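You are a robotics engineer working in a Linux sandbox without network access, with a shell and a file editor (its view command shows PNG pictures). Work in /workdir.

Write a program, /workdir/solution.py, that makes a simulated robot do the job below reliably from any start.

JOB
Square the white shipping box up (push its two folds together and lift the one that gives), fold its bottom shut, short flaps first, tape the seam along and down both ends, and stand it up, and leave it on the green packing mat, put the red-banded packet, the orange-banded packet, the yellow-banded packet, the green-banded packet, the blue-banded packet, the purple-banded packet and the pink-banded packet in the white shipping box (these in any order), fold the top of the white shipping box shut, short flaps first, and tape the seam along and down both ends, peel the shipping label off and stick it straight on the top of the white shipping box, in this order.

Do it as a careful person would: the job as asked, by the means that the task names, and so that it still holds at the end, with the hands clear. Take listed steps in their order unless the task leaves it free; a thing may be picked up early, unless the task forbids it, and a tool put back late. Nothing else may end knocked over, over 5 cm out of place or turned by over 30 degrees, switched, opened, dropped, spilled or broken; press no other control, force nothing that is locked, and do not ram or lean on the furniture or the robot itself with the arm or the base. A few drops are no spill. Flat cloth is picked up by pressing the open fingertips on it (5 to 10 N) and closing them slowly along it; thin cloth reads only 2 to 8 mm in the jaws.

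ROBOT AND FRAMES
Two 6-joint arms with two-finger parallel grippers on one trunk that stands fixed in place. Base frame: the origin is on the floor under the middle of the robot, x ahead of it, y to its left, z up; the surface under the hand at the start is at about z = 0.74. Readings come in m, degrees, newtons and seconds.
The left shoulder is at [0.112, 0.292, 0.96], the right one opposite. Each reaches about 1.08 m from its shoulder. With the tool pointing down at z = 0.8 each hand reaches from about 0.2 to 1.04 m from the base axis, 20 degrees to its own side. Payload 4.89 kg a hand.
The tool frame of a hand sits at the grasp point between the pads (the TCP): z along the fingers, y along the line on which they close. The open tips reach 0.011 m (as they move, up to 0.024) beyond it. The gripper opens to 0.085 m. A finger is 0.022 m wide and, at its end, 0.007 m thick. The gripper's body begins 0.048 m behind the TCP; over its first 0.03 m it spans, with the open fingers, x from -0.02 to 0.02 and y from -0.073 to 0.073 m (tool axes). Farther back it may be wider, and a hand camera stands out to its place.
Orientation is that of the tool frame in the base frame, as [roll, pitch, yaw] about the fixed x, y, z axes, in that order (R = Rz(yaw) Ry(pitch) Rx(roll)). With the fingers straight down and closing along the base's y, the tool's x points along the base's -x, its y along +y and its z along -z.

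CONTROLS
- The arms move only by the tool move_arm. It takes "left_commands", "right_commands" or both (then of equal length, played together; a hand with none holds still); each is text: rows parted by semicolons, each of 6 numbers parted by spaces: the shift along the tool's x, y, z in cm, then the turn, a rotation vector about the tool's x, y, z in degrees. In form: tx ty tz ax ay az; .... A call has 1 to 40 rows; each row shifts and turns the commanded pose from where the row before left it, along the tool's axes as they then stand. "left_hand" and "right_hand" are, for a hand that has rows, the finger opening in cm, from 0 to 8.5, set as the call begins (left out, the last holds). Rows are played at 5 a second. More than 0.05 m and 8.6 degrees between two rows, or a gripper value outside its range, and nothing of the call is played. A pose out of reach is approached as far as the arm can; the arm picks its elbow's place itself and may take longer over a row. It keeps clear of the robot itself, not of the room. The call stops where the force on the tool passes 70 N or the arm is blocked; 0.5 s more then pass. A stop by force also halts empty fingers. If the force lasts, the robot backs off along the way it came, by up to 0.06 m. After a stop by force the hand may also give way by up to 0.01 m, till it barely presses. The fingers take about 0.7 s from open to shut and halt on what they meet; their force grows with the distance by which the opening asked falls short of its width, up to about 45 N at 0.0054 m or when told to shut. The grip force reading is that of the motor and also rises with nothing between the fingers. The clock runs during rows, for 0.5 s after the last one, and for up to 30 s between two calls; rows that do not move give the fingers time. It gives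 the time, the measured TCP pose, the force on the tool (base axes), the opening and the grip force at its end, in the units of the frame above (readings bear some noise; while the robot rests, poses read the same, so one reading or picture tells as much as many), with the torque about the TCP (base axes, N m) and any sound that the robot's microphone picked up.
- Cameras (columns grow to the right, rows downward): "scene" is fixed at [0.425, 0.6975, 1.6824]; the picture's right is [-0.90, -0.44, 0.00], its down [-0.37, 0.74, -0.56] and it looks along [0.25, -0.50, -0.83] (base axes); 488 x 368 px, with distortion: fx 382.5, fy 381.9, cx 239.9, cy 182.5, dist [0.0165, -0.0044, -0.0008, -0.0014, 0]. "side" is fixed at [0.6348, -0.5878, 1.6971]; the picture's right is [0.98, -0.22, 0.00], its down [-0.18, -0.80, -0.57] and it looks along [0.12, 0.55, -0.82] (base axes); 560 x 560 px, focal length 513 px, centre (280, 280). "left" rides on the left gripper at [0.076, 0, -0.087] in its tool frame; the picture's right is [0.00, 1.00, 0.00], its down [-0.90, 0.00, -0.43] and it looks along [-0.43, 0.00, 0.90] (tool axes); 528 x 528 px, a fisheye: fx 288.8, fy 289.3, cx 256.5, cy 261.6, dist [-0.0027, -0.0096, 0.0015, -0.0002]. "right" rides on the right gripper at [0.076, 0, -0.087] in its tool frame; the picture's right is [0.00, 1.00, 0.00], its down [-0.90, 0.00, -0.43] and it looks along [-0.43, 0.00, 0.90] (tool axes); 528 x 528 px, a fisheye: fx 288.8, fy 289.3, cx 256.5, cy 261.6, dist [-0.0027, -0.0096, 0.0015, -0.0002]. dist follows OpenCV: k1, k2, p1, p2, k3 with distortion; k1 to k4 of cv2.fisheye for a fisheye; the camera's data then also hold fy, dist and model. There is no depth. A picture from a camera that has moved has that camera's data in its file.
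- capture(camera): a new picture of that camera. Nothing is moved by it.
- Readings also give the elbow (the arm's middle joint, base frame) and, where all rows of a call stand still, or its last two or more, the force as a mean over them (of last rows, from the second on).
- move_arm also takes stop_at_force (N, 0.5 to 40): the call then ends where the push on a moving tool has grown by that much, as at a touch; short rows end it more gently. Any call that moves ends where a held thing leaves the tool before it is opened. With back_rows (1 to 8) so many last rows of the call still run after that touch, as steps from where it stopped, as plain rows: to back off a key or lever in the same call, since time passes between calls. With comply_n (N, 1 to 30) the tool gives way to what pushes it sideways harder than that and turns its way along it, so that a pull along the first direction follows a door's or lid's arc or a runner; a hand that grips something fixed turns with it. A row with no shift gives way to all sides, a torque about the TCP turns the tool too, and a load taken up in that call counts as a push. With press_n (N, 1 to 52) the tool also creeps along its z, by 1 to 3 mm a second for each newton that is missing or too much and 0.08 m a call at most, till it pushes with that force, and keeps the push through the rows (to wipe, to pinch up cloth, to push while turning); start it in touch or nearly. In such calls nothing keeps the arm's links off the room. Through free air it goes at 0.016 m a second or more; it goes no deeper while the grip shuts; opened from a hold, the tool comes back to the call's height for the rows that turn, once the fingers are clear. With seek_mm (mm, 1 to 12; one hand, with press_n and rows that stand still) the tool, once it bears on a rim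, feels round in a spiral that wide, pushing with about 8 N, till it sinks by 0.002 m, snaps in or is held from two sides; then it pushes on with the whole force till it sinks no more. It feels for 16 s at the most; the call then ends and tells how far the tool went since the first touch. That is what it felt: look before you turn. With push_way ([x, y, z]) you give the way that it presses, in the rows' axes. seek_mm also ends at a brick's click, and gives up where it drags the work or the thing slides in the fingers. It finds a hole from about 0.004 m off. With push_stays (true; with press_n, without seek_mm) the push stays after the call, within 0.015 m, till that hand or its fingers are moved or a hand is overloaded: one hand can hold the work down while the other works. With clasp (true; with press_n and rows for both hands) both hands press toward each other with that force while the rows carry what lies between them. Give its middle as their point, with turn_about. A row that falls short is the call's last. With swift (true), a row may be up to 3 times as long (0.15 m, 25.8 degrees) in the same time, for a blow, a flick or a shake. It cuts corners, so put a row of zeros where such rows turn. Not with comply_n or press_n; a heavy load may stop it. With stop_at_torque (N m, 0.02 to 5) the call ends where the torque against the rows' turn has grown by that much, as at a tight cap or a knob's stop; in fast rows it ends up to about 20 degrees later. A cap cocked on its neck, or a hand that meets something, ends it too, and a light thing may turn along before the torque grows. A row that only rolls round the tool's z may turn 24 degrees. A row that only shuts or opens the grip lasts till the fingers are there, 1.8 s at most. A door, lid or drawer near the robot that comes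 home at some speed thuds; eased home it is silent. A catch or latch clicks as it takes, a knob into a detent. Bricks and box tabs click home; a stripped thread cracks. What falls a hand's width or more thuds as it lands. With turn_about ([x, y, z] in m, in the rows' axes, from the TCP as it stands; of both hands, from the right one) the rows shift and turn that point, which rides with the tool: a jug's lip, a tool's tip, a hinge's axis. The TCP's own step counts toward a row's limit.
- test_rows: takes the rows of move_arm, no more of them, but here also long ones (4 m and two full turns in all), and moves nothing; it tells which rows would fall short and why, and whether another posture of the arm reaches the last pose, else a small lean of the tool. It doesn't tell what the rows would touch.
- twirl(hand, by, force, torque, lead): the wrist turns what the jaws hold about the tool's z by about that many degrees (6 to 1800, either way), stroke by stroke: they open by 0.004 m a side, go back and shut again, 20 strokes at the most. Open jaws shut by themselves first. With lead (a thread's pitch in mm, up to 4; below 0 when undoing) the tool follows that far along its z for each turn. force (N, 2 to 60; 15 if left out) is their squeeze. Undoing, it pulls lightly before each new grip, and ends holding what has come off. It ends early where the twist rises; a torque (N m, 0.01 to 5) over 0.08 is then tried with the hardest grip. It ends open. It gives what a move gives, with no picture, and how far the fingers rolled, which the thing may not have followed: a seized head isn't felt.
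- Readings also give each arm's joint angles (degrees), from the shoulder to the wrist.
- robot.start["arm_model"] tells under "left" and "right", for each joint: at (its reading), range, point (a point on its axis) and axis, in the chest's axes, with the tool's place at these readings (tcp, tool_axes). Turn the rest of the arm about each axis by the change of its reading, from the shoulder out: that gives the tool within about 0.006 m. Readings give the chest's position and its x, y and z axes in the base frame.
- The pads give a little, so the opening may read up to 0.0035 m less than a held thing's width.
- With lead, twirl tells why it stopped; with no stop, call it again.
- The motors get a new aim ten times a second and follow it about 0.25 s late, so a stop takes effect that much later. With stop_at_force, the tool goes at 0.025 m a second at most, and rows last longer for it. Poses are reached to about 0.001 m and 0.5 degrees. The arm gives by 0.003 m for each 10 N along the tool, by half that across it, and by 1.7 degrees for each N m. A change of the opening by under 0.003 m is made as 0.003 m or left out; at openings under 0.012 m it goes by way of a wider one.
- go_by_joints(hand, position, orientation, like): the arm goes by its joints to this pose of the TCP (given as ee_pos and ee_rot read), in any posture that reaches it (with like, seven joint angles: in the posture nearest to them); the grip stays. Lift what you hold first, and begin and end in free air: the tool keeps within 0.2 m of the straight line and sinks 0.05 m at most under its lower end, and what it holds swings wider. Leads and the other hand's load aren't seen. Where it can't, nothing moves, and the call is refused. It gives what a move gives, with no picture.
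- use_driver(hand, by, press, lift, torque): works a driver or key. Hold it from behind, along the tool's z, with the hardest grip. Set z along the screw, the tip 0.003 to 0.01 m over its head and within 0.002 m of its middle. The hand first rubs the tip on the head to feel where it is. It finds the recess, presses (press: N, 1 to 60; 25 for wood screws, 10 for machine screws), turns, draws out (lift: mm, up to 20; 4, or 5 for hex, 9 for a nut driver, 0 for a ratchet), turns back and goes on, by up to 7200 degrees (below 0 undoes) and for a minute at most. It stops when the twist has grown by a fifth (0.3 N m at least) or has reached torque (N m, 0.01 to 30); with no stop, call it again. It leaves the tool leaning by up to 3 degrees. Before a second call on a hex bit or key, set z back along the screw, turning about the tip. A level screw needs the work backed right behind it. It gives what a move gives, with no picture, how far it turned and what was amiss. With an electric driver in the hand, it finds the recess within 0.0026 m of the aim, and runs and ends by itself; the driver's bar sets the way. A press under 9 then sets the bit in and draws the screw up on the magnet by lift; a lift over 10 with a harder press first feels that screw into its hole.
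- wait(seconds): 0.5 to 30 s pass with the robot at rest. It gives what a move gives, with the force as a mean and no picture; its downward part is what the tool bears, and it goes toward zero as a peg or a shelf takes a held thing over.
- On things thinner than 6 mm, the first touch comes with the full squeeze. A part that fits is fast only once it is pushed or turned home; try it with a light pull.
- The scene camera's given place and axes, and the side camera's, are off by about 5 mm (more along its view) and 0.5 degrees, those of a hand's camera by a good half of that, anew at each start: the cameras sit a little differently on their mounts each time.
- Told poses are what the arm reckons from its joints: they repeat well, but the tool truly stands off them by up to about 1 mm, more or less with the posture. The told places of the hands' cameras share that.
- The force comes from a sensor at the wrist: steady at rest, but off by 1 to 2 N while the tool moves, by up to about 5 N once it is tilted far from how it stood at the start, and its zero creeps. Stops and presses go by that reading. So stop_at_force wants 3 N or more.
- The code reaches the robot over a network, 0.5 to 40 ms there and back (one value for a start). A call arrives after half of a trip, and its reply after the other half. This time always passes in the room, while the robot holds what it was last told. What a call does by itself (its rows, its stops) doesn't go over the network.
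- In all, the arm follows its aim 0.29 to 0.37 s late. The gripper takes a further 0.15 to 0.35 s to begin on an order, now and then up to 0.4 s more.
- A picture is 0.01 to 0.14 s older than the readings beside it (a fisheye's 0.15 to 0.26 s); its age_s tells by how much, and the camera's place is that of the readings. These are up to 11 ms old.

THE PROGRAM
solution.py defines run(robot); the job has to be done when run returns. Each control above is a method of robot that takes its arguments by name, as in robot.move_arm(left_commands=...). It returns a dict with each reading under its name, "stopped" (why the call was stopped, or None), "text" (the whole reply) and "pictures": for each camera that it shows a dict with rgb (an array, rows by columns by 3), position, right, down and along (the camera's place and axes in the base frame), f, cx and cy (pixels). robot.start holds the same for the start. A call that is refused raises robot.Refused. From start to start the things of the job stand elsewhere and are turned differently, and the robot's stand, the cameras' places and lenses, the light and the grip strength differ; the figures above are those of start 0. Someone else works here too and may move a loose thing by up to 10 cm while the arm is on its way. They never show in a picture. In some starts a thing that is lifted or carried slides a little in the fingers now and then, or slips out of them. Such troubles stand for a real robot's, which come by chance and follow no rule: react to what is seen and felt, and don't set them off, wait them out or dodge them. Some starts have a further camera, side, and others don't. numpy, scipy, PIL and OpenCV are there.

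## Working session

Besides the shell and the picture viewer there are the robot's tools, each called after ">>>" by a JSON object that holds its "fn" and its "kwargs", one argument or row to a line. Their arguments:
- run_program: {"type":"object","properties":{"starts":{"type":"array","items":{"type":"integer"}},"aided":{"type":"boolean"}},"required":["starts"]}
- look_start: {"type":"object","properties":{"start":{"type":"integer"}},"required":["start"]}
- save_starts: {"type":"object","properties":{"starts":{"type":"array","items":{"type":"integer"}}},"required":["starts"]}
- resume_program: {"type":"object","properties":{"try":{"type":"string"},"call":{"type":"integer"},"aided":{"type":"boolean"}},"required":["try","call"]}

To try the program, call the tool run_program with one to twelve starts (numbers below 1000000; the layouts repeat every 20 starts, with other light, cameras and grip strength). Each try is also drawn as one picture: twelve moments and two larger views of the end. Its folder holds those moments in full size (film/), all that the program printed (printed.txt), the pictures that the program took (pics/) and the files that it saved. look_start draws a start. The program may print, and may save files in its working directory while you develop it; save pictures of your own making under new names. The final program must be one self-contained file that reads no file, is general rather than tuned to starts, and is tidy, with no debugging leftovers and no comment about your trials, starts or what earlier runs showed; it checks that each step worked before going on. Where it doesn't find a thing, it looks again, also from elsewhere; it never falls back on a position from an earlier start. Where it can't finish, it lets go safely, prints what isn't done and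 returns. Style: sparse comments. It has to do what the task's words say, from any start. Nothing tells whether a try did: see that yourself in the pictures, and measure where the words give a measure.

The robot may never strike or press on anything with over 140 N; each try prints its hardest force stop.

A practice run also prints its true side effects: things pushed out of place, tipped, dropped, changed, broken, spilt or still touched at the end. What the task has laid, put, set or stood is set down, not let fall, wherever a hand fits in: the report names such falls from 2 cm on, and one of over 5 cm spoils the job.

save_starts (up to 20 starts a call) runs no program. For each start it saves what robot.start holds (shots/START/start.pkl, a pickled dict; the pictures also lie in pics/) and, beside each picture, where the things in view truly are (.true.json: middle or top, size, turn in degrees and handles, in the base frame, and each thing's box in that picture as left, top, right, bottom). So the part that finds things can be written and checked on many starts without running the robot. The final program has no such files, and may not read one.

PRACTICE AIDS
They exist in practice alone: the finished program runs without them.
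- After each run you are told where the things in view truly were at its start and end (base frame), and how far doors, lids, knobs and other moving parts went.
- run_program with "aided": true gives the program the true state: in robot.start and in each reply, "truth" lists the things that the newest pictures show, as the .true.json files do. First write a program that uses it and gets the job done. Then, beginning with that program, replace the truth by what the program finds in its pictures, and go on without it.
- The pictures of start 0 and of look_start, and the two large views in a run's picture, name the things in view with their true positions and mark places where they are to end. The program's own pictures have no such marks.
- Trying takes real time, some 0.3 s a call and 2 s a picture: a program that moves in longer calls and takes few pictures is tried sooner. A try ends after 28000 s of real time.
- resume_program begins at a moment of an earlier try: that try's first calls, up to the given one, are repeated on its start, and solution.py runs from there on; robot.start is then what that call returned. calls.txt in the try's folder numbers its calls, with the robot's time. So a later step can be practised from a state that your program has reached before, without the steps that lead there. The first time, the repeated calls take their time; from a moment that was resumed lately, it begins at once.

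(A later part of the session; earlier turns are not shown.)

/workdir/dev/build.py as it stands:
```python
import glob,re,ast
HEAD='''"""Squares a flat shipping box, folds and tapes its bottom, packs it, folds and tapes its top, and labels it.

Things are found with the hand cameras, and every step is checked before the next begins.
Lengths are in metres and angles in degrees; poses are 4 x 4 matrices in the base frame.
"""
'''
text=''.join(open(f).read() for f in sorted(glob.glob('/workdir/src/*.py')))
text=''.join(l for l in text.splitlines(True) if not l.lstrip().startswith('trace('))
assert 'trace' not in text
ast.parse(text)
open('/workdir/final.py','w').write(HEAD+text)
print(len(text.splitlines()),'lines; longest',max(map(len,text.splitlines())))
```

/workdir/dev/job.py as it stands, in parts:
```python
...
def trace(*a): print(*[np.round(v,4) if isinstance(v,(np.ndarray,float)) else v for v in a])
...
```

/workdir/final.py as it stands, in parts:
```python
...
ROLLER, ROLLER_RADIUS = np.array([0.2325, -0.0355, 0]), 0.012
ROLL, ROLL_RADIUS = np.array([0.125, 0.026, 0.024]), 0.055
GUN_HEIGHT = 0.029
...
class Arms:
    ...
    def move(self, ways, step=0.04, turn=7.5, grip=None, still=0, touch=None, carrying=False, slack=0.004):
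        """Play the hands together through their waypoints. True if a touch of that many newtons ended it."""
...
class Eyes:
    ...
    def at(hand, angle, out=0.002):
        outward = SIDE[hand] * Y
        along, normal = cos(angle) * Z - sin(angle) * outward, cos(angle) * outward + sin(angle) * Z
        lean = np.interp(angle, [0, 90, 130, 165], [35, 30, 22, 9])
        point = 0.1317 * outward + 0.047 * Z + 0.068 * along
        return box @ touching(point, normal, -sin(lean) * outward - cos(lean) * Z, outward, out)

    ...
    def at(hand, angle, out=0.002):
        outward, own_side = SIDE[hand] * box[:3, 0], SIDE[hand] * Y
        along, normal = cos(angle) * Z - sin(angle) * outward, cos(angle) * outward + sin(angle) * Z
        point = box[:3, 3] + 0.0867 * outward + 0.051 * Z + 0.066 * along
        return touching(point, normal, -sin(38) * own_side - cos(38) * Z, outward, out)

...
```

```bash
cd /workdir && sed -n 450,900p final.py
```

```text
    parts = [block((-HALF_W, HALF_W), (-HALF_L, HALF_L), (-depth, HALF_H))]
    for turn, out, half, angle in ((0, HALF_W, 0.13, long), (90, HALF_L, 0.085, short)):
        flap = apply(frame([out, 0, HALF_H], rot(Y, -angle)), block((-0.003, 0), (-half, half), (0, FLAP)))
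        parts += [flap @ rot(Z, turn), flap @ rot(Z, turn + 180)]
    return parts


def lying(far):
    return [block((-OPEN_END, far), (-HALF_L, HALF_L), (-HALF_W, HALF_W))]


def placed(shape, x, y, yaw):
    return planar(x, y, TABLE - np.vstack(shape)[:, 2].min(), yaw)


MAT = [block((-0.1725, 0.1725), (-0.235, 0.235), [0])]
FLAT = [block((-OPEN_END, OPEN_END), (-FLAT_HALF, FLAT_HALF), (0, 0.006))]
HUB = np.array([0.1275, 0.028, 0.025])
HUB_RADIUS = 0.0355
HUB_DISC = np.array([HUB_RADIUS * rot(Z, turn)[0] for turn in range(0, 360, 10)])
HANDLE = block((-0.059, 0.068), (-0.0105, 0.0105), (-0.014, 0.015)) - HUB
LABEL = [block((-0.06, 0.06), (-0.046, 0.046), [0])]
LABEL_HEIGHT = TABLE + 0.075


# ---------------------------------------------------------------- finding things

# Hue, its spread and the least saturation of each packet's band.
BANDS = {'red': (2, 12, 0.45), 'orange': (26, 10, 0.6), 'yellow': (52, 12, 0.45), 'green': (143, 25, 0.42),
         'blue': (217, 20, 0.35), 'purple': (268, 22, 0.27), 'pink': (330, 17, 0.2)}
ELSEWHERE = [(0, 0), (-0.1, 0.08), (0.1, -0.08), (-0.1, -0.12), (0.08, 0.12)]


def pale(view):
    """White card; in the shade it takes on some colour from round about."""
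    return above(0.18 + 0.2 * np.maximum(0.55 - view.value, 0), view.saturation, 0.07) * (view.value > 0.17)


def paper(view):
    bright = np.minimum(above(0.16, view.saturation, 0.06), above(view.value, 0.62, 0.15))
    return cv2.morphologyEx(bright, cv2.MORPH_CLOSE, np.ones((9, 9), np.uint8))


def gun_blue(view):
    return view.tint(218, 22, 0.24)


class Eyes:
    def __init__(self, arms):
        self.arms = arms
        self.white = {}
        self.mat = None
        self.camera_error = frame()

    def views(self, hands):
        views = []
        for hand in hands:
            picture = self.arms.robot.capture(camera=hand)['pictures'][hand]
            if self.mat is None:
                self.white[hand] = white_of(picture)
            views.append(View(picture, self.white[hand], self.arms.opening(hand)))
        return views

    def turn_to(self, target, height, spread=0.22, back=0.03, hands=SIDE):
        """The cameras on the target, each from its own side."""
        self.arms.travel({hand: looking(hand, target + [-back, SIDE[hand] * spread, height],
                                        target - SIDE[hand] * 0.2 * spread * Y, SIDE[hand] * Y) for hand in hands},
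                         grip=None if any(map(self.arms.holds, hands)) else 0.085)

    def look_down(self, *stance, hands=SIDE):
        self.turn_to(*stance, hands=hands)
        return self.views(hands)

    def search(self, what, find, target, *stance, hands=SIDE):
        """Look at the target, then round it, till find gives an answer."""
        for x, y in ELSEWHERE:
            found = find(self.look_down(target + [x, y, 0], *stance, hands=hands))
            if found is not None:
                return found
        raise Trouble('%s is nowhere to be seen' % what)

    def on_table(self, view):
        return np.all(abs(view.on(self.mat)) < [0.178, 0.62], axis=-1)

    def box_evidence(self, views):
        """The floor and the leaflet are pale too, so pale counts only with the table behind it."""
        return Evidence(views, lambda view: np.minimum(pale(view), self.on_table(view)))

    def find_mat(self):
        middle = planar(0.77, 0, TABLE, 0)

        def judge(view):
            near = np.all(abs(view.on(middle)) < [0.35, 0.5], axis=-1)
            return near * (np.maximum(view.tint(150, 25, 0.2), 0) - np.maximum(view.tint(30, 20, 0.25), 0))

        def find(views):
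            evidence = Evidence(views, judge)
            mat = evidence.fit(MAT, middle, 0.18)
            return planar(*mat[:3, 3], 0) if evidence.contrast(MAT, mat) > 0.5 else None

        self.mat = self.search('the mat', find, middle[:3, 3], 0.48, 0.22, 0.08)

    def find_box(self, options, hands=SIDE):
        """Of the shapes that the box may have, each with a guess at its pose, the one that it has, and its pose."""
        def find(views):
            evidence = self.box_evidence(views)
            fits = [(shape, evidence.fit(shape, guess, 0.12, (0, -25, 25))) for shape, guess in options]
            shape, pose = max(fits, key=lambda fit: evidence.score(*fit) + 150 * (fit is fits[0]))
            return (shape, pose) if evidence.contrast(shape, pose) > 0.45 else None

        for _ in range(2):
            top = apply(options[0][1], np.vstack(options[0][0]))[:, 2].max()
            target = np.append(options[0][1][:2, 3], top)
            height = np.interp(top - TABLE, [0, 0.19], [0.42, 0.29])
            shape, pose = self.search('the box', find, target, height, hands=hands)
            if shape is options[0][0] and gap(pose, options[0][1])[0] < 0.05:
                break
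            options = [(shape, pose)] + [option for option in options if option[0] is not shape]
        return shape, pose

    def box_is_at(self, shape, box, hands):
        distance, turn = gap(box, self.box_evidence(self.views(hands)).fit(shape, box, 0.06))
        return distance < 0.015 and turn < 7

    def tape_is_whole(self, box):
        views = self.look_down(box[:3, 3] + 0.03 * Z, 0.2, 0.32)
        for view, side in zip(views, SIDE.values()):
            seam = [[0, side * y, LID] for y in np.arange(0, 0.127, 0.006)]
            end = [[0, side * HALF_L, LID - down] for down in np.arange(0.008, 0.043, 0.006)]
            column, row = np.clip(view.pixels(apply(box, seam + end)).T.round().astype(int), 0, 2 * View.HALF - 1)
            if view.tint(30, 20, 0.2)[row, column].min() < 0:
                return False
        return True

    def gun_in(self, views):
        plane = planar(*self.mat[:2, 3], TABLE + GUN_HEIGHT + HUB[2], 0)
        evidence = Evidence(views, gun_blue)
        for outline in views[0].blobs(gun_blue(views[0]) > 0, plane)[:4]:
            centre, radius = cv2.minEnclosingCircle(outline)
            if 0.03 < radius < 0.043 and cv2.contourArea(outline) > 0.0028:
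                hub = evidence.fit([HUB_DISC, HANDLE], plane @ frame([*centre, 0]), turns=range(-180, 180, 6))
                if evidence.contrast([HANDLE], hub) > 0.4:
                    return hub @ frame(-HUB)
        return None

    def find_gun(self):
        self.arms.rest(['left'])
        return self.search('the tape gun', self.gun_in, apply(self.mat, [0.02, -0.31, 0.04]), 0.36, 0.04, 0.05, hands=['right'])

    def gun_below(self):
        return self.gun_in(self.views(['right']))

    def hold_on_gun(self):
        """The tool's pose on the gun, which may have sagged or slid between the fingers: from the hub's outline."""
        view, = self.views(['right'])
        tool_pose, pivot = self.arms.pose('right'), frame(GUN_GRASP[:3, 3])

        def held(p):
            return pivot @ frame([p[0], 0, p[1]], rot(Y, -1000 * p[2])) @ inv(pivot) @ GUN_GRASP

        def misfit(p, rim):
            radii = np.linalg.norm(view.on(tool_pose @ inv(held(p)) @ frame(HUB + p[3] * Y), rim), axis=1)
            return np.append(radii - HUB_RADIUS, 0.3 * p[:2])

        guess = [0, 0, 0.004, 0]
        near = np.linalg.norm(view.on(tool_pose @ inv(held(guess)) @ frame(HUB)), axis=-1) < 0.09
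        rim = view.rim(near & (view.rgb[..., 2] > 1.25 * view.rgb[..., 0]))
        if rim is not None:
            fit = least_squares(misfit, guess, args=(rim,), loss='soft_l1', f_scale=0.001, x_scale=0.001)
            if np.percentile(abs(fit.fun), 80) < 0.002:
                return held(fit.x) @ self.camera_error
        return None

    def calibrate_on_gun(self):
        """The gun is gripped and still lies flat: whatever else the picture says is the camera's error."""
        seen = self.hold_on_gun()
        if seen is not None:
            self.camera_error = self.camera_error @ inv(seen) @ GUN_GRASP

    @staticmethod
    def band_in(view, name, height, allowed):
        """The pose of the packet with that band, lying at that height and at a place that is allowed."""
        for outline in view.blobs(view.tint(*BANDS[name]) > 0, planar(0, 0, height + 0.016, 0))[:6]:
            m = cv2.moments(cv2.convexHull(outline * 1000))
            place = np.array([m['m10'], m['m01'], 0]) / (1000 * m['m00'] + 1) + height * Z
            if 350 < m['m00'] < 3000 and allowed(place):
                return planar(*place, wrap(np.degrees(np.arctan2(2 * m['mu11'], m['mu20'] - m['mu02'])) / 2 + 90, 180))
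        return None

    def packets_in(self, view, names, box):
        def outside(place):
            toward_eye = [place + s * (view.eye - place) for s in np.linspace(0, 0.4, 30)]
            hidden = np.all(abs(apply(inv(box), toward_eye)) < [HALF_W + 0.006, HALF_L + 0.006, OPEN_END], axis=1)
            return not hidden.any() and np.all(abs(place - self.mat[:3, 3] - 0.08 * X) < [0.3, 0.75, 1])

        poses = {name: self.band_in(view, name, TABLE, outside) for name in names}
        return {name: pose for name, pose in poses.items() if pose is not None}

    def find_packets(self, names, box):
        found = {}
        for x, y in ELSEWHERE + [(-0.05, -0.25), (0.08, -0.3)]:
            view, = self.look_down(apply(self.mat, [0.03 + x, 0.37 + y, 0]), 0.44, 0.02, 0.06, hands=['left'])
            found.update(self.packets_in(view, [name for name in names if name not in found], box))
            if len(found) == len(names):
                break
        return found

    def packet_below(self, name, box):
        return self.packets_in(self.views(['left'])[0], [name], box).get(name)

    def packets_inside(self, box):
        def inside(place):
            return np.all(abs(apply(inv(box), place)[:2]) < [HALF_W, HALF_L])

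        view, = self.look_down(box[:3, 3], 0.33, 0.02, 0.0, hands=['left'])
        poses = {name: self.band_in(view, name, box[2, 3] + FLOOR, inside) for name in BANDS}
        return {name: pose for name, pose in poses.items() if pose is not None}

    def label_in(self, views):
        """The label on its feeder, with x pointing away from its free end."""
        plane = planar(*self.mat[:2, 3], LABEL_HEIGHT, 0)
        evidence = Evidence(views, paper)
        for outline in views[0].blobs(evidence.maps[0][1] > 0, plane)[:8]:
            centre, size, _ = cv2.minAreaRect(outline)
            if np.all(abs(np.sort(size) - [0.096, 0.122]) < 0.018):
                label = evidence.fit(LABEL, plane @ frame([*centre, 0]), turns=range(-80, 81, 8))
                if evidence.contrast(LABEL, label) > 0.5:
                    return label
        return None

    def find_label(self):
        self.arms.rest(['left'])
        return self.search('the label', self.label_in, apply(self.mat, [0.05, -0.47, 0.075]), 0.3, 0.04, 0.08, hands=['right'])

    def label_is_at(self, label):
        view, = self.views(['right'])
        inside = view.cover(LABEL, label).astype(bool) & view.seen
        return np.mean(paper(view)[inside] > 0) > 0.75

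    def label_is_on(self, spot):
        """Whether the label's print shows there."""
        self.arms.rest(['right'])
        view, = self.look_down(spot[:3, 3], 0.22, 0.04, 0.05, hands=['left'])
        inside = np.all(abs(view.on(spot)) < [0.055, 0.04], axis=-1)
        return np.mean(view.value[inside] < 0.7 * np.median(view.value[inside])) > 0.04


# ---------------------------------------------------------------- handling the box

def drag_flat(arms, flat, goal, confirm):
    """Slide the flat box over the mat under two fingertips."""
    def spot(hand, height):
        side = SIDE[hand]
        return fingertips([-0.015, side * 0.13, height], [0.15, -side * 0.25, -1], -X)

    arms.travel({hand: flat @ spot(hand, 0.12) for hand in SIDE}, grip=0)
    confirm()
    arms.fly({hand: flat @ spot(hand, 0.03) for hand in SIDE})
    idle = {hand: arms.force(hand) for hand in SIDE}
    arms.move({hand: flat @ spot(hand, 0.007) for hand in SIDE}, step=0.008, still=3)
    for hand in SIDE:
        arms.press(hand, -Z, 9, 0.0003, idle[hand], 0.012)
    held = {hand: inv(flat) @ arms.aim[hand] for hand in SIDE}
    path = [blend('left', flat, goal, s) for s in np.linspace(0, 1, 7)[1:]]
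    arms.move({hand: [M @ held[hand] for M in path] for hand in SIDE}, step=0.012)
    arms.shift(SIDE, 0.1 * Z, step=0.02)


def square_up(arms, flat, confirm):
    """Push the folds together, lift the right one and bend it on till it stops; from there it springs back to square."""
    def fold(hand, y, height, lean):
        inward = -SIDE[hand]
        z, face = np.array([0, inward * sin(lean), -cos(lean)]), np.array([0, inward * cos(lean), sin(lean)])
        return flat @ fingertips(np.array([0, y, height]) - 0.007 * face, z, -X)

    def left(angle, push):
        lean = np.interp(angle, [15, 50, 90], [10, 20, 35])
        return fold('left', 0.215 - push, 0.0035 + 0.014 * max(0, sin(lean) - 0.17), lean)

    def right(angle, push, inset):
        arm = 0.17 - inset
        return fold('right', -0.045 - arm * cos(angle) + push, np.interp(angle, [10, 50], [0.0025, 0.004]) + arm * sin(angle), 10)

    arms.travel({'left': fold('left', 0.205, 0.1, 10), 'right': fold('right', -0.225, 0.1, 10)}, grip=0)
    confirm()
    # The left fingers come down over the card and sweep aside what lies close to it.
    arms.descend({'left': fold('left', 0.195, 0.0145, 10), 'right': fold('right', -0.224, 0.0145, 10)})
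    arms.go('left', [fold('left', 0.232, 0.0135, 10), fold('left', 0.224, 0.0135, 10)], step=0.008)
    arms.descend({'left': fold('left', 0.224, 0.0035, 10), 'right': fold('right', -0.224, 0.0084, 10)})
    arms.move({'left': left(2, 0.014), 'right': right(2, 0.014, 0)}, step=0.005)
    arc = [(6, .014, 0), (12, .012, 0), (20, .008, 0), (30, .005, 0), (40, .004, 0), (50, .003, .002),
           (60, .002, .004), (70, .001, .006), (80, .001, .008), (88, 0, .009)]
    arms.move({'left': [left(*step[:2]) for step in arc], 'right': [right(*step) for step in arc]}, step=0.015)
    arms.go('left', [shifted(arms.aim['left'], flat[:3, :3] @ [0, 0.06, 0.06]), fold('left', 0.365, 0.2, 10)])
    for angle in (100, 110, 120, 128):
        arms.lower({'right': right(angle, 0, 0.01)}, 35)
    arms.lower({'right': shifted(arms.aim['right'], -0.09 * Z)}, 5, step=0.004)
    arms.wait(8)
    arms.go('right', raised('right', arms.aim['right'], TABLE + 0.225), step=0.006)
    arms.shift(['right'], [0, -0.1, 0.08])


def carry(arms, box, goal, confirm, rolling=None):
    """Clasp the box by its ends and set it down at goal; given its shape, also roll it over, away from the robot."""
    lean, camera_side = (47, 1) if rolling else (36, -1)

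    def clasp(hand, out):
        ahead, inward = rot(Y, pitch) @ X, -SIDE[hand] * Y
        z, face = cos(lean) * ahead + sin(lean) * inward, cos(lean) * inward - sin(lean) * ahead
        return fingertips(-inward * (HALF_L + out) - 0.027 * ahead - 0.011 * face, z, camera_side * face, 0.05)

    def let_go(across):
        arms.shift(SIDE, -0.014 * Z, step=0.002, touch=3)
        arms.move({hand: shifted(arms.aim[hand], side * 0.025 * across + 0.003 * Z) for hand, side in SIDE.items()}, step=0.01)
        arms.move({hand: within_reach(hand, shifted(arms.aim[hand], side * 0.04 * across + 0.15 * Z))
                   for hand, side in SIDE.items()})

    # Steeper hands reach a box that stands more askew.
    for pitch in (45,) if rolling else (45, 55, 65, 75, 45):
        grasps = [(hand, M @ clasp(hand, 0.03)) for hand in SIDE for M in (box, goal)]
        if all(in_reach(hand, P) and abs(roll_of(hand, P)) < 168 for hand, P in grasps):
            break
    arms.travel({hand: within_reach(hand, shifted(box @ clasp(hand, 0.045), 0.13 * Z)) for hand in SIDE},
                grip=0.05)
    confirm()
    arms.descend({hand: box @ clasp(hand, 0.02) for hand in SIDE})
    idle = {hand: arms.force(hand) for hand in SIDE}
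    arms.move({hand: box @ clasp(hand, -0.005) for hand in SIDE}, step=0.008, still=3)
    squeeze = np.mean([side * (arms.force(hand) - idle[hand]) @ box[:3, 1] for hand, side in SIDE.items()])
    if squeeze < 6:
        arms.move({hand: box @ clasp(hand, 0.04) for hand in SIDE})
        raise Trouble('the hands did not find the ends of the box')

    path = []
    for s in np.linspace(0, 1, 16):
        R = rot(Z, yaw_of(box) + s * (yaw_of(goal) - yaw_of(box))) @ rot(Y, 90 * s if rolling else 0)
        p = box[:3, 3] + s * (goal[:3, 3] - box[:3, 3])
        if rolling:
            p[2] = TABLE - np.min(np.vstack(rolling) @ R[2])
        path.append(frame(p + 0.008 * Z, R))
    arms.move({hand: [M @ clasp(hand, -0.005) for M in path] for hand in SIDE}, step=0.02, turn=6.1, still=2)
    let_go(goal[:3, 1])


def fold_short_flaps(arms, box, bend, confirm):
    """Both at once, so that their pushes cancel; bent far in and held, they stay about level."""
    def at(hand, angle, out=0.002):
        outward = SIDE[hand] * Y
        along, normal = cos(angle) * Z - sin(angle) * outward, cos(angle) * outward + sin(angle) * Z
        lean = np.interp(angle, [0, 90, 130, 165], [35, 30, 22, 9])
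        point = 0.1317 * outward + 0.047 * Z + 0.068 * along
        return box @ touching(point, normal, -sin(lean) * outward - cos(lean) * Z, outward, out)

    arms.travel({hand: shifted(at(hand, 0, 0.04), 0.07 * Z) for hand in SIDE}, grip=0)
    confirm()
    arms.move({hand: at(hand, 0, 0.012) for hand in SIDE}, step=0.02)
    blocked = arms.move({hand: [at(hand, a) for a in np.linspace(0, bend, 16)] for hand in SIDE}, step=0.006, touch=22)
    arms.wait(12)
    arms.move({hand: [at(hand, a, 0.004) for a in (125, 100, 75, 50)] for hand in SIDE}, step=0.015)
    arms.move({hand: shifted(arms.aim[hand], SIDE[hand] * 0.06 * box[:3, 1] + 0.09 * Z) for hand in SIDE})


def fold_long_flaps(arms, box, confirm):
    """Both at once. They catch on short flaps that stand too high."""
    def at(hand, angle, out=0.002):
        outward, own_side = SIDE[hand] * box[:3, 0], SIDE[hand] * Y
        along, normal = cos(angle) * Z - sin(angle) * outward, cos(angle) * outward + sin(angle) * Z
        point = box[:3, 3] + 0.0867 * outward + 0.051 * Z + 0.066 * along
        return touching(point, normal, -sin(38) * own_side - cos(38) * Z, outward, out)

    arms.travel({hand: within_reach(hand, shifted(at(hand, 0, 0.04), 0.08 * Z)) for hand in SIDE}, grip=0)
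    confirm()
    arms.move({hand: at(hand, 0, 0.014) for hand in SIDE}, step=0.02)
    caught = arms.move({hand: [at(hand, a) for a in np.linspace(0, 50, 6)] for hand in SIDE}, step=0.005, touch=18)
    if caught:
        arms.move({hand: at(hand, 0, 0.03) for hand in SIDE}, step=0.01)
    else:
        arms.move({hand: [at(hand, a) for a in np.linspace(60, 92, 4)] for hand in SIDE}, step=0.008)
        arms.wait(8)
        arms.move({hand: [at(hand, a, 0.004) for a in (75, 60, 45, 30)] for hand in SIDE}, step=0.012)
    arms.move({hand: shifted(arms.aim[hand], [0, SIDE[hand] * 0.08, 0.08]) for hand in SIDE})
    if caught:
        raise Trouble('the long flaps caught on the short ones')


# ---------------------------------------------------------------- taping

ROLLER_PUSH = 7
GUN_GRASP = tool([0.052, 0, 0], [sin(30), 0, -cos(30)], X)


def gun_grasp(gun, about=GUN_GRASP[:3, 3]):
    """The grasp on the lying gun, turned by the few degrees that keep the last joint off its stop."""
    for turn in (0, 2, -2, *range(4, 20, 2)):
        pose = gun @ frame(about, rot(Z, turn)) @ frame(-about) @ GUN_GRASP
        if all(in_reach('right', shifted(pose, up * Z)) for up in (0, 0.06, 0.12)):
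            return pose
    raise Trouble('the tape gun is out of reach')


def gun_carry_pose(grasp):
    p = np.array([min(grasp[0, 3], 0.68), grasp[1, 3], 1.1])
    z = unit([1, 0, -1])
    return tool(p, z, rot(z, 0.9 * roll_of('right', grasp)) @ -wrist('right', p, z)[1])


def reach_for_gun(arms, gun):
    grasp = gun_grasp(gun)
    arms.travel({'left': arms.rest_pose('left'), 'right': gun_carry_pose(grasp)})
    arms.fly({'right': shifted(grasp, 0.12 * Z)}, grip=0.085)


def grip_gun(arms, gun):
    """The fingers move up against the roll, near the gun's centre of weight. False if there is no room for the hand."""
    behind = shifted(gun_grasp(gun), -0.01 * gun[:3, 0])
    arms.go('right', shifted(behind, 0.075 * Z), grip=0.046, still=2)
    if not arms.lower({'right': behind}, 15):
        arms.go('right', shifted(behind, 0.075 * Z))
        return False
    arms.shift(['right'], 0.014 * gun[:3, 0], step=0.004, still=2)
    arms.grip('right', 0)
    if not 0.016 < arms.opening('right') < 0.027:
        arms.grip('right', 0.046)
        raise Trouble('the fingers missed the handle of the tape gun')
    return True


def slide_gun(arms, gun, goal):
    """By the end of its handle, over the table."""
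    tail = frame(-0.093 * X)
    if grip_gun(arms, gun @ tail):
        arms.go('right', gun_grasp(goal @ tail), step=0.004, turn=2, touch=25)
        arms.grip('right', 0.046)


def lift_gun(arms, gun):
    grasp = gun_grasp(gun)
    arms.go('right', [shifted(grasp, 0.12 * Z), gun_carry_pose(grasp)], step=0.025, carrying=True)


def put_gun_back(arms, gun):
    grasp = gun_grasp(gun, ROLL * X)
    arms.fly({'right': [gun_carry_pose(grasp), shifted(grasp, 0.12 * Z), shifted(grasp, 0.07 * Z)]}, step=0.03, carrying=True)
    arms.lower({'right': shifted(grasp, -0.003 * Z)}, 9, step=0.003, carrying=True)
    arms.grip('right', 0.046)
    behind = shifted(grasp, -0.01 * gun[:3, 0])
    arms.go('right', [shifted(behind, 0.006 * Z), shifted(behind, 0.12 * Z), gun_carry_pose(grasp)])


def hold_down(arms, over, onto, grip, force):
    arms.fly({'left': over}, grip=grip)
```

```bash
cd /workdir && sed -n 900,1351p final.py
```

```text
    arms.fly({'left': over}, grip=grip)
    idle = arms.force('left')
    arms.go('left', onto, step=0.008, still=3)
    arms.press('left', -Z, force, 0.0004, idle, 0.02)


def tape_seam(arms, box, hold_on_gun, confirm):
    """One strip, up the right end, along the seam and down the left end."""
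    held = GUN_GRASP

    def measure():
        nonlocal held
        held = hold_on_gun()
        if held is None:
            raise Trouble('the tape gun does not sit in the hand as it should')

    def gun(y, z, lean, x=0.0):
        R = rot(X, -lean) @ np.c_[-Z, -Y, -X]
        return box @ frame(np.array([x, y, z]) - R @ ROLLER, R) @ held

    def across(y, height):
        return box @ fingertips([0, y, height + 0.0055], [0, -sin(30), -cos(30)], Y, 0.085)

    def beside(height):
        z = box[:3, :3] @ unit([-0.75, -0.6, -1])
        return touching(apply(box, [0.071, 0.085, height]), Z, z, -X)

    def land(into, give):
        into, idle = box[:3, :3] @ into, arms.force('right')
        arms.shift(['right'], 0.008 * into, step=0.003, still=3, carrying=True)
        arms.press('right', into, ROLLER_PUSH, give, idle, 0.03, widest)
        return into, ROLLER_PUSH, give, idle

    def roll(push, *strokes):
        arms.press('right', *push, 0.012, widest)
        for stroke in strokes:
            arms.shift(['right'], box[:3, :3] @ stroke, step=0.006, still=3, carrying=True)
            arms.press('right', *push, 0.012, widest)

    def steer(poses):
        arms.go('right', [gun(*pose) for pose in poses], step=0.008, turn=5, still=3, carrying=True)

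    def up_to_wall(lean):
        return [(-wall - 0.016, 0.02, lean), (-wall - 0.009, 0.004, lean)]

    def round_corner(lean):
        return [(0.124, top + 0.007, 22), (0.124, top + 0.009, lean), (wall + 0.004, top + 0.005, lean),
                (wall + 0.011, top - 0.004, lean)]

    def flattest(way, leans):
        """The flatter the gun meets a wall, the less it pries at the fingers."""
        for lean in leans:
            poses = [gun(*pose) for pose in way(lean) + [(way(lean)[-1][0], 0.002, lean)]]
            if arms.can_reach('right', poses) and in_reach('right', poses[-1]):
                return lean
        raise Trouble('an end of the box is out of reach of the tape gun')

    wall, top = HALF_L + ROLLER_RADIUS, LID + ROLLER_RADIUS
    widest = arms.opening('right') + 0.0015
    arms.fly({'right': gun(-wall - 0.03, 0.08, -25)}, step=0.03, carrying=True)
    arms.travel({'left': across(0.1, 0.19)}, grip=0.085)
    confirm()
    hold_down(arms, across(0.1, 0.12), across(0.1, LID - 0.006), 0.085, 26)
    measure()
    lean = flattest(up_to_wall, (-50, -46, -42, -38))
    steer(up_to_wall(lean))
    roll(land(Y, 0.001), 0.021 * Z, 0.021 * Z)
    measure()
    steer([(-wall - 0.006, 0.047, lean), (-wall - 0.006, 0.06, -35), (-wall - 0.001, top + 0.005, -15),
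           (-HALF_L, top + 0.008, 8), (-0.119, top + 0.007, 22)])
    push = land(-Z, 0.0005)
    roll(push, 0.027 * Y, 0.028 * Y)
    arms.go('left', [across(0.1, LID + 0.01), across(0.12, 0.11)], step=0.012)
    hold_down(arms, [beside(0.12), beside(0.07)], beside(LID - 0.003), 0, 24)
    roll(push, *[0.038 * Y] * 5)
    measure()
    lean = flattest(round_corner, (66, 62, 58, 54, 50))
    steer(round_corner(lean))
    if not arms.lower({'right': gun(wall + 0.011, 0.044, lean)}, 5, still=3, carrying=True):
        raise Trouble('the roller caught on the edge of the box')
    roll(land(-Y, 0.001), -0.021 * Z, -0.021 * Z)
    steer([(wall + 0.01, 0.002, lean), (wall + 0.016, 0.002, 45)])
    arms.go('right', [gun(wall + 0.04, 0.04, 42), gun(wall + 0.01, 0.12, 38, -0.01),
                      gun(0.05, 0.14, 30, -0.04), gun(-0.14, 0.14, 0, -0.02)], step=0.03, carrying=True)
    arms.go('left', [beside(LID + 0.01), shifted(beside(0.13), 0.08 * Y)], step=0.015)

# ---------------------------------------------------------------- packets

PACKET = np.array([0.094, 0.043, 0.02])
PACKET_GRASP = tool([0, 0, 0.028], -Z, X)
FLOOR = 0.007 - LID
# Places in the box (across, along, layer): flat, and out of the way of the short flaps when these are bent in.
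SLOTS = [(x, y, 0) for x in (0.053, -0.056, -0.002) for y in (0.051, -0.051)] + [(0, 0, 1)]


def packet_grasp(packet, box):
    """Of the two grasps across the packet, one that is in reach and keeps the hand off the box."""
    def room(P):
        outline = apply(inv(box) @ P, block((-0.04, 0.04), (-0.06, 0.06), [0]).tolist() + [[0.1, 0, 0]])
        return np.max(abs(outline[:, :2]) - [HALF_W, HALF_L], axis=1).min()

    options = [packet @ planar(0, 0, 0, turn) @ PACKET_GRASP for turn in (0, 180)]
    options = [P for P in options if in_reach('left', P) and in_reach('left', shifted(P, 0.1 * Z)) and room(P) > 0.003]
    return max(options, key=lambda P: 5000 * min(room(P), 0.04) - abs(roll_of('left', P)), default=None)


def hook_behind(packet, goal):
    """A way to draw the packet, and the steepest pose in reach that has the fingers behind it."""
    for lean, aside, turn in product(range(24, 55, 3), (0, 12, -12, 24, -24), (0, 10, -10)):
        way = rot(Z, aside) @ unit((goal - packet[:3, 3]) * [1, 1, 0])
        z = -sin(lean) * way - cos(lean) * Z
        depth = abs(way @ packet[:3, :3]) @ PACKET / 2 + 0.013 + 0.0003 * lean
        hook = touching(packet[:3, 3] - depth * way + 0.008 * Z, Z, z, rot(z, turn) @ Z)
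        if in_reach('left', hook) and in_reach('left', shifted(hook, 0.15 * way)):
            return way, hook
    raise Trouble('a packet lies out of reach')


def drag_packet(arms, packet, goal):
    """For a packet that can't be grasped where it lies."""
    way, hook = hook_behind(packet, goal)
    arms.travel({'left': hook @ frame(-0.07 * Z)}, grip=0.022)
    if not arms.lower({'left': hook}, 8):
        raise Trouble('the fingers found no room behind a packet')
    arms.go('left', shifted(hook, min(0.15, (goal - packet[:3, 3]) @ way) * way), step=0.005, touch=20)
    arms.go('left', [shifted(arms.aim['left'], -0.01 * way), shifted(arms.aim['left'], 0.08 * Z)], step=0.015)


def grip_packet(arms, grasp):
    arms.go('left', shifted(grasp, 0.035 * Z), grip=0.061)
    if not arms.lower({'left': grasp}, 10):
        raise Trouble('the fingers landed on a packet')
    arms.grip('left', 0.034)
    if not 0.038 < arms.opening('left') < 0.048:
        arms.grip('left', 0.061)
        raise Trouble('the fingers missed a packet')


def put_packet_back(arms, grasp):
    arms.travel({'left': shifted(grasp, 0.03 * Z)}, step=0.025, carrying=True)
    arms.go('left', grasp, step=0.003, touch=6)
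    arms.grip('left', 0.061)
    arms.shift(['left'], 0.08 * Z)


def stow_packet(arms, box, slot, confirm):
    """Beside a wall the hand leans inward; a packet that lands on its neighbour is tried again farther out."""
    x, y, layer = slot
    laid = planar(x, y, FLOOR + layer * PACKET[2], -90 if y >= 0 else 90)
    lean = 18 if x > 0.02 else -25 if x < -0.02 else 0
    edge = frame(laid[:3, 3] - np.sign(lean) * PACKET[1] / 2 * X)
    rolled = edge @ frame(R=rot(Y, -lean)) @ inv(edge)
    down = box @ rolled @ laid @ PACKET_GRASP
    level = box @ shifted(laid, [-x, -0.2 * y, 0.05]) @ PACKET_GRASP
    over = raised('left', level, CLEAR)
    arms.travel({'left': over}, step=0.025, carrying=True)
    confirm()
    if not arms.lower({'left': level}, 15, carrying=True):
        raise Trouble('the packet met something on its way into the box')
    for out in (0, 0.007, 0.014):
        goal = shifted(down, np.sign(y) * out * box[:3, 1])
        arms.go('left', shifted(goal, 0.024 * Z), step=0.025, still=2, carrying=True)
        arms.lower({'left': shifted(goal, 0.001 * Z)}, 5, step=0.002, carrying=True)
        if arms.aim['left'][2, 3] < goal[2, 3] + 0.008:
            break
    if not arms.holds('left'):
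        raise Trouble('the packet slipped out of the fingers')
    arms.grip('left', 0.05)
    return [arms.aim['left'] @ frame(-0.025 * Z), level, over]


# ---------------------------------------------------------------- the label

LABEL_SPOT = planar(0.033, 0, LID, 90)


def pinch(label, x, height, pitch):
    """The right hand's pose for holding the label's near end by its faces."""
    return label @ fingertips([x, 0, height], [cos(pitch), 0, -sin(pitch)], Y)


def reach_for_label(arms, label):
    arms.travel({'right': pinch(label, -0.11, 0.12, 22)}, grip=0.022)


def peel_label(arms, label):
    arms.go('right', pinch(label, -0.076, 0.007, 22), step=0.025, still=2, slack=0.015)
    if not arms.lower({'right': pinch(label, -0.046, 0.004, 22)}, 5):
        arms.go('right', [pinch(label, -0.076, 0.008, 22), pinch(label, -0.11, 0.12, 22)], step=0.02)
        raise Trouble('the fingers ran into the label feeder')
    arms.grip('right', 0)
    arms.go('right', [pinch(label, -0.045, 0.025, 22), pinch(label, -0.035, 0.07, 26), pinch(label, -0.03, 0.15, 35)],
            step=0.006)


def dab(arms, label, x, y=0.0):
    def finger(height):
        return touching(apply(label, [x, y, height]), Z, label[:3, :3] @ [-sin(20), 0, -cos(20)], -X)

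    hold_down(arms, finger(0.012), finger(0), 0, 8)


def lay_label(arms, spot):
    """Lay the far end down first, pin it with the left hand, let go and press the rest on."""
    def held(height):
        return pinch(spot, 0.06 - np.sqrt(0.105 ** 2 - height ** 2), height, 35)

    arms.fly({'right': [shifted(held(0.085), 0.04 * Z), held(0.085)]}, step=0.02)
    arms.go('right', [held(height) for height in (0.07, 0.055, 0.04, 0.028, 0.017)], step=0.005, still=2)
    arms.travel({'left': fingertips(apply(spot, [0.06, 0, 0.08]), spot[:3, :3] @ [-sin(20), 0, -cos(20)], -X)}, grip=0)
    for x in (0.048, 0.024, 0):
        dab(arms, spot, x)
        if x:
            arms.shift(['left'], 0.012 * Z)
    arms.grip('right', 0.018)
    arms.go('right', [pinch(spot, -0.09, 0.017, 35), pinch(spot, -0.14, 0.1, 35)], step=0.006)
    for x in (-0.024, -0.048):
        arms.shift(['left'], 0.025 * Z)
        dab(arms, spot, x)
    arms.shift(['left'], 0.1 * Z)


# ---------------------------------------------------------------- the job

class Job:
    def __init__(self, robot):
        self.arms = Arms(robot)
        self.eyes = Eyes(self.arms)
        self.shape, self.box = FLAT, None
        self.doubted = None
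        self.gun_home = None

    def attempt(self, action, *arguments):
        """False, with the hands drawn back, if the action ran into trouble."""
        try:
            action(*arguments)
            return True
        except Trouble as trouble:
            print('Setback:', trouble)
            self.arms.back_off()
            return False

    def spot(self, shape, dx, dy, yaw=0):
        return placed(shape, self.eyes.mat[0, 3] + dx, self.eyes.mat[1, 3] + dy, yaw)

    def locate(self, *options):
        self.shape, self.box = self.eyes.find_box([*options, (self.shape, self.box)])

    def confirm(self, hands=SIDE):
        """A last look before the hands go down. A doubt that a full look has settled doesn't count again."""
        settled = self.doubted is not None and gap(self.doubted, self.box)[0] < 0.006
        if not settled and not self.eyes.box_is_at(self.shape, self.box, hands):
            self.doubted = self.box
            raise Trouble('the box has moved')
        self.doubted = None

    def bring(self, dx, dy, yaw=0, distance=0.02, turn=5):
        """Have the box at that place on the mat."""
        goal = self.spot(self.shape, dx, dy, yaw)
        for _ in range(5):
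            if np.all(np.less(gap(self.box, goal), (distance, turn))):
                return
            if self.attempt(drag_flat if self.shape is FLAT else carry, self.arms, self.box, goal, self.confirm):
                self.box = goal
            self.locate()
        raise Trouble('the box could not be brought into place')

    def advance(self, place, action, shape, goal=None):
        """Act on the box at that place until it is seen in the new shape."""
        for _ in range(4):
            self.bring(*place)
            self.attempt(action)
            self.locate((shape, self.box if goal is None else goal))
            if self.shape is shape:
                return
        raise Trouble('the box did not come into shape')

    def roll_over(self, shape, dx, dy):
        goal = self.spot(shape, dx, dy)
        self.advance((dx, dy, 0, 0.11, 15), lambda: carry(self.arms, self.box, goal, self.confirm, self.shape), shape, goal)

    def toward_middle(self, depth):
        return np.clip(-self.eyes.mat[1, 3], -0.01 if depth == LID else -0.04, 0.04)

    def bring_askew(self, less=0):
        """To the place for the long flaps and the tape, where the arms clear each other and the leaflet."""
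        x, y = self.eyes.mat[:2, 3]
        dx, dy = -0.07 - 0.15 * max(0, x - 0.75), np.clip(-y, -0.07, 0.04)
        self.bring(dx, dy, 44 - 62 * (x + dx - 0.75) + 100 * (y + dy) - less, 0.015, 3.3)

    def square(self):
        self.eyes.find_mat()
        self.box = self.spot(FLAT, 0, 0)
        self.locate()
        tube = lying(OPEN_END)
        self.advance((-0.06, -0.005, 0, 0.012, 4), lambda: square_up(self.arms, self.box, self.confirm),
                     tube, self.spot(tube, -0.06, 0.088))
        self.roll_over(standing(OPEN_END, 0, 0), -0.06, self.toward_middle(OPEN_END))

    def fold(self, depth, bend):
        half_shut, creased = standing(depth, 88, 0), standing(depth, 90, 50)
        for _ in range(3):
            self.advance((-0.06, self.toward_middle(depth), 0, 0.045, 10),
                         lambda: fold_short_flaps(self.arms, self.box, bend, self.confirm), half_shut)
            self.bring_askew(0 if depth == LID else 3)
            self.attempt(fold_long_flaps, self.arms, self.box, self.confirm)
            self.locate((creased, self.box))
            if self.shape is creased:
                return
        raise Trouble('the long flaps do not close')

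    def take_gun(self):
        found = self.eyes.find_gun()
        reach_for_gun(self.arms, found)
        gun = self.eyes.gun_below()
        if gun is None or gap(gun, found)[0] > 0.03:
            raise Trouble('the tape gun has moved')
        if not grip_gun(self.arms, gun):
            aside = np.clip(self.eyes.mat[1, 3] - 0.32 - gun[1, 3], -0.03, 0.03) * Y
            slide_gun(self.arms, gun, shifted(gun, aside) if self.gun_home is None else self.gun_home)
            raise Trouble('there was no room to grip the tape gun')
        if self.gun_home is None:
            self.gun_home = gun
        self.eyes.calibrate_on_gun()
        lift_gun(self.arms, gun)

    def return_gun(self):
        for _ in range(4):
            if self.gun_home is None:
                return
            if self.arms.holds('right') or self.attempt(self.take_gun):
                self.attempt(self.arms.rest, ['left'])
                if self.attempt(put_gun_back, self.arms, self.gun_home):
                    self.gun_home = None
        raise Trouble('the tape gun could not be put back')

    def tape(self, depth):
        shut = standing(depth, 90, 90)
        for _ in range(4):
            self.bring_askew()
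            if self.attempt(self.take_gun):
                self.attempt(tape_seam, self.arms, self.box, self.eyes.hold_on_gun, lambda: self.confirm(['left']))
            self.return_gun()
            self.locate((shut, self.box))
            if self.shape is shut:
                self.bring(*((-0.04, 0) if depth == LID else (-0.07, 0.02)))
                if self.eyes.tape_is_whole(self.box):
                    return
        raise Trouble('the tape does not cover the seam and both ends')

    def stand_up(self):
        self.roll_over(lying(LID), -0.055, 0.03)
        self.roll_over(standing(LID, 0, 0), -0.06, 0.025)

    def pack_one(self, name, packet, slots, waiting):
        def confirm():
            seen = self.eyes.packet_below(name, self.box)
            if seen is None or np.linalg.norm((seen - packet)[:2, 3]) > 0.025:
                raise Trouble('the %s-banded packet has moved' % name)
            return seen

        grasp = packet_grasp(packet, self.box)
        if grasp is not None:
            self.arms.travel({'left': shifted(grasp, 0.1 * Z)}, grip=0.061)
            packet = confirm()
            grasp = packet_grasp(packet, self.box)
        if grasp is None:
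            drag_packet(self.arms, packet, apply(self.eyes.mat, [-0.04, 0.39, 0]))
            return
        grip_packet(self.arms, grasp)
        try:
            way_out = stow_packet(self.arms, self.box, slots[0], lambda: self.confirm(['right']))
        except Trouble:
            self.arms.wait(1)
            if self.arms.holds('left'):
                put_packet_back(self.arms, grasp)
            raise
        slots.pop(0)
        waiting.remove(name)
        self.arms.go('left', way_out, step=0.025)

    def pack(self):
        slots, waiting, packets = list(SLOTS), list(BANDS), {}
        for _ in range(3 * len(BANDS)):
            if not waiting:
                return self.locate()
            self.bring(-0.06, 0.02, 0, 0.03, 8)
            self.eyes.turn_to(self.box[:3, 3] + 0.08 * Z, 0.34, 0.34, hands=['right'])
            packets = packets or self.eyes.find_packets(waiting, self.box)
            if not packets:
                inside = self.eyes.packets_inside(self.box)
                waiting = [name for name in waiting if name not in inside]
                if waiting:
                    break
                continue
            name = min(packets, key=lambda name: packets[name][0, 3])
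            if not self.attempt(self.pack_one, name, packets.pop(name), slots, waiting):
                self.locate()
        raise Trouble('not in the box: the packets banded ' + ', '.join(waiting))

    def stick_label(self):
        for _ in range(2):
            label = self.eyes.find_label()
            reach_for_label(self.arms, label)
            if self.eyes.label_is_at(label):
                break
        peel_label(self.arms, label)
        seen = self.eyes.find_box([(self.shape, self.box)], ['left'])[1]
        if np.any(np.greater(gap(seen, self.box), (0.01, 4))):
            self.box = seen
        self.arms.rest(['left'])
        lay_label(self.arms, self.box @ LABEL_SPOT)

    def label(self):
        for _ in range(3):
            self.bring(-0.04, 0)
            self.attempt(self.stick_label)
            self.locate()
            if self.eyes.label_is_on(self.box @ LABEL_SPOT):
                return self.bring(-0.04, 0, 0, 0.045, 30)
        raise Trouble('the label is not on the box')

    def steps(self):
        return [('square the box up', self.square),
                ('fold its bottom shut', lambda: self.fold(OPEN_END, 147)),
                ('tape its bottom', lambda: self.tape(OPEN_END)),
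                ('stand it up', self.stand_up),
                ('put the packets in', self.pack),
                ('fold its top shut', lambda: self.fold(LID, 144)),
                ('tape its top', lambda: self.tape(LID)),
                ('stick the label on', self.label)]

    def retire(self):
        """Whatever a hand still holds is set down first."""
        self.arms.back_off()
        for hand in SIDE:
            if self.arms.holds(hand):
                self.arms.go(hand, shifted(self.arms.aim[hand], (TABLE - self.arms.aim[hand][2, 3]) * Z), step=0.005, touch=6)
                self.arms.grip(hand, 0.06)
        self.arms.rest(grip=0.085)


def run(robot):
    job = Job(robot)
    steps = job.steps()
    try:
        while steps:
            steps[0][1]()
            steps.pop(0)
    except Trouble as trouble:
        print('Given up: %s. Not done: %s.' % (trouble, ', '.join(name for name, _ in steps)))
    job.attempt(job.retire)
```

```bash
cd /workdir && grep -n "blocked" src/*.py && grep -n -A12 "^def run" src/z_job.py && tail -c 200 src/f_tape.py | cat -A | tail -5 && head -3 src/g_packets.py && python3 -m pyflakes final.py; grep -n "trace(" src/*.py | head -40
```

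```text
src/b_arms.py:78:            elif stopped and touch and 'blocked' not in stopped:
src/e_box.py:110:    blocked = arms.move({hand: [at(hand, a) for a in np.linspace(0, bend, 16)] for hand in SIDE}, step=0.006, touch=22)
src/e_box.py:111:    trace('BLOCKED short') if blocked else 0
221:def run(robot):
222-    job = Job(robot)
223-    steps = job.steps()
224-    try:
225-        while steps:
226-            steps[0][1]()
227-            steps.pop(0)
228-    except Trouble as trouble:
229-        print('Given up: %s. Not done: %s.' % (trouble, ', '.join(name for name, _ in steps)))
230-    job.attempt(job.retire)
0.01),$
                      gun(0.05, 0.14, 30, -0.04), gun(-0.14, 0.14, 0, -0.02)], step=0.03, carrying=True)$
    arms.go('left', [beside(LID + 0.01), shifted(beside(0.13), 0.08 * Y)], step=0.015)$
$
# ---------------------------------------------------------------- packets

PACKET = np.array([0.094, 0.043, 0.02])
src/b_arms.py:83:                trace([line[:300] for line in self.reply['text'].split('\n') if 'reach' in line or 'right_joint' in line])
src/b_arms.py:110:                trace('press', gone, missing, idle, self.force(hand))
src/b_arms.py:114:        trace('pressed', hand, gone, force - missing, self.aim[hand][:3, 3])
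src/d_eyes.py:98:        trace('at', distance, turn)
src/d_eyes.py:107:            trace('tape', side, ''.join('#' if v >= 0 else '.' for v in view.tint(30, 20, 0.2)[row, column])) if view.tint(30, 20, 0.2)[row, column].min() < 0 else 0
src/d_eyes.py:147:            trace('hub', fit.x, np.percentile(abs(fit.fun), 80))
src/d_eyes.py:216:        trace('label share', np.mean(paper(view)[inside] > 0))
src/e_box.py:111:    trace('BLOCKED short') if blocked else 0
src/g_packets.py:78:        trace('short by', arms.aim['left'][2, 3] - down[2, 3]) if arms.aim['left'][2, 3] - down[2, 3] > 0.003 else 0
python3.13: No module named pyflakes
```

```bash
cd /workdir && python3 - <<'E'
import re
p='src/e_box.py'; s=open(p).read()
s=s.replace("    blocked = arms.move({hand: [at(hand, a) for a in np.linspace(0, bend, 16)]","    arms.move({hand: [at(hand, a) for a in np.linspace(0, bend, 16)]").replace("    trace('BLOCKED short') if blocked else 0\n","")
open(p,'w').write(s)
p='src/f_tape.py'; s=open(p).read()
open(p,'w').write(s.rstrip('\n')+'\n\n\n')
p='src/z_job.py'; s=open(p).read()
s=s.replace("""    except Trouble as trouble:
        print('Given up""","""    except (Trouble, robot.Refused) as trouble:
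        print('Given up""")
open(p,'w').write(s)
E
python3 dev/build.py && cp final.py solution.py && python3 - <<'E'
import ast,re
src=open('/workdir/final.py').read()
t=ast.parse(src)
names=[n.name for n in ast.walk(t) if isinstance(n,(ast.FunctionDef,ast.ClassDef))]
for n in set(names):
    if len(re.findall(r'\b'+n+r'\b',src))<2: print('unused def',n)
for n in t.body:
    if isinstance(n,ast.Assign):
        for x in ast.walk(n.targets[0]):
            if isinstance(x,ast.Name) and len(re.findall(r'\b'+x.id+r'\b',src))<2: print('unused const',x.id)
for f in ast.walk(t):
    if isinstance(f,ast.FunctionDef):
        st={x.id for x in ast.walk(f) if isinstance(x,ast.Name) and isinstance(x.ctx,ast.Store)}|{a.arg for a in f.args.args}
        ld={x.id for x in ast.walk(f) if isinstance(x,ast.Name) and isinstance(x.ctx,ast.Load)}
        if st-ld-{'_','self'}: print(f.name,st-ld)
E
```

```text
1347 lines; longest 130
unused def run
unused const ROLL_RADIUS
```

```bash
cd /workdir && sed -i 's/^ROLL, ROLL_RADIUS = np.array(\[0.125, 0.026, 0.024\]), 0.055/ROLL = np.array([0.125, 0.026, 0.024])/' src/a_geometry.py && grep -n "ROLL\b" src/*.py; grep -n ROLL_RADIUS src/*.py dev/*.py | head; python3 dev/build.py && cp final.py solution.py && md5sum solution.py && cp solution.py dev/fallback071.py
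```

```text
src/a_geometry.py:22:ROLL = np.array([0.125, 0.026, 0.024])
src/f_tape.py:57:    grasp = gun_grasp(gun, ROLL * X)
dev/fallback057.py:27:ROLL, ROLL_RADIUS = np.array([0.125, 0.026, 0.024]), 0.055
dev/fallback067.py:27:ROLL, ROLL_RADIUS = np.array([0.125, 0.026, 0.024]), 0.055
1347 lines; longest 130
2ba6e86b78ec28cda8ceed49e2197ac1  solution.py
```

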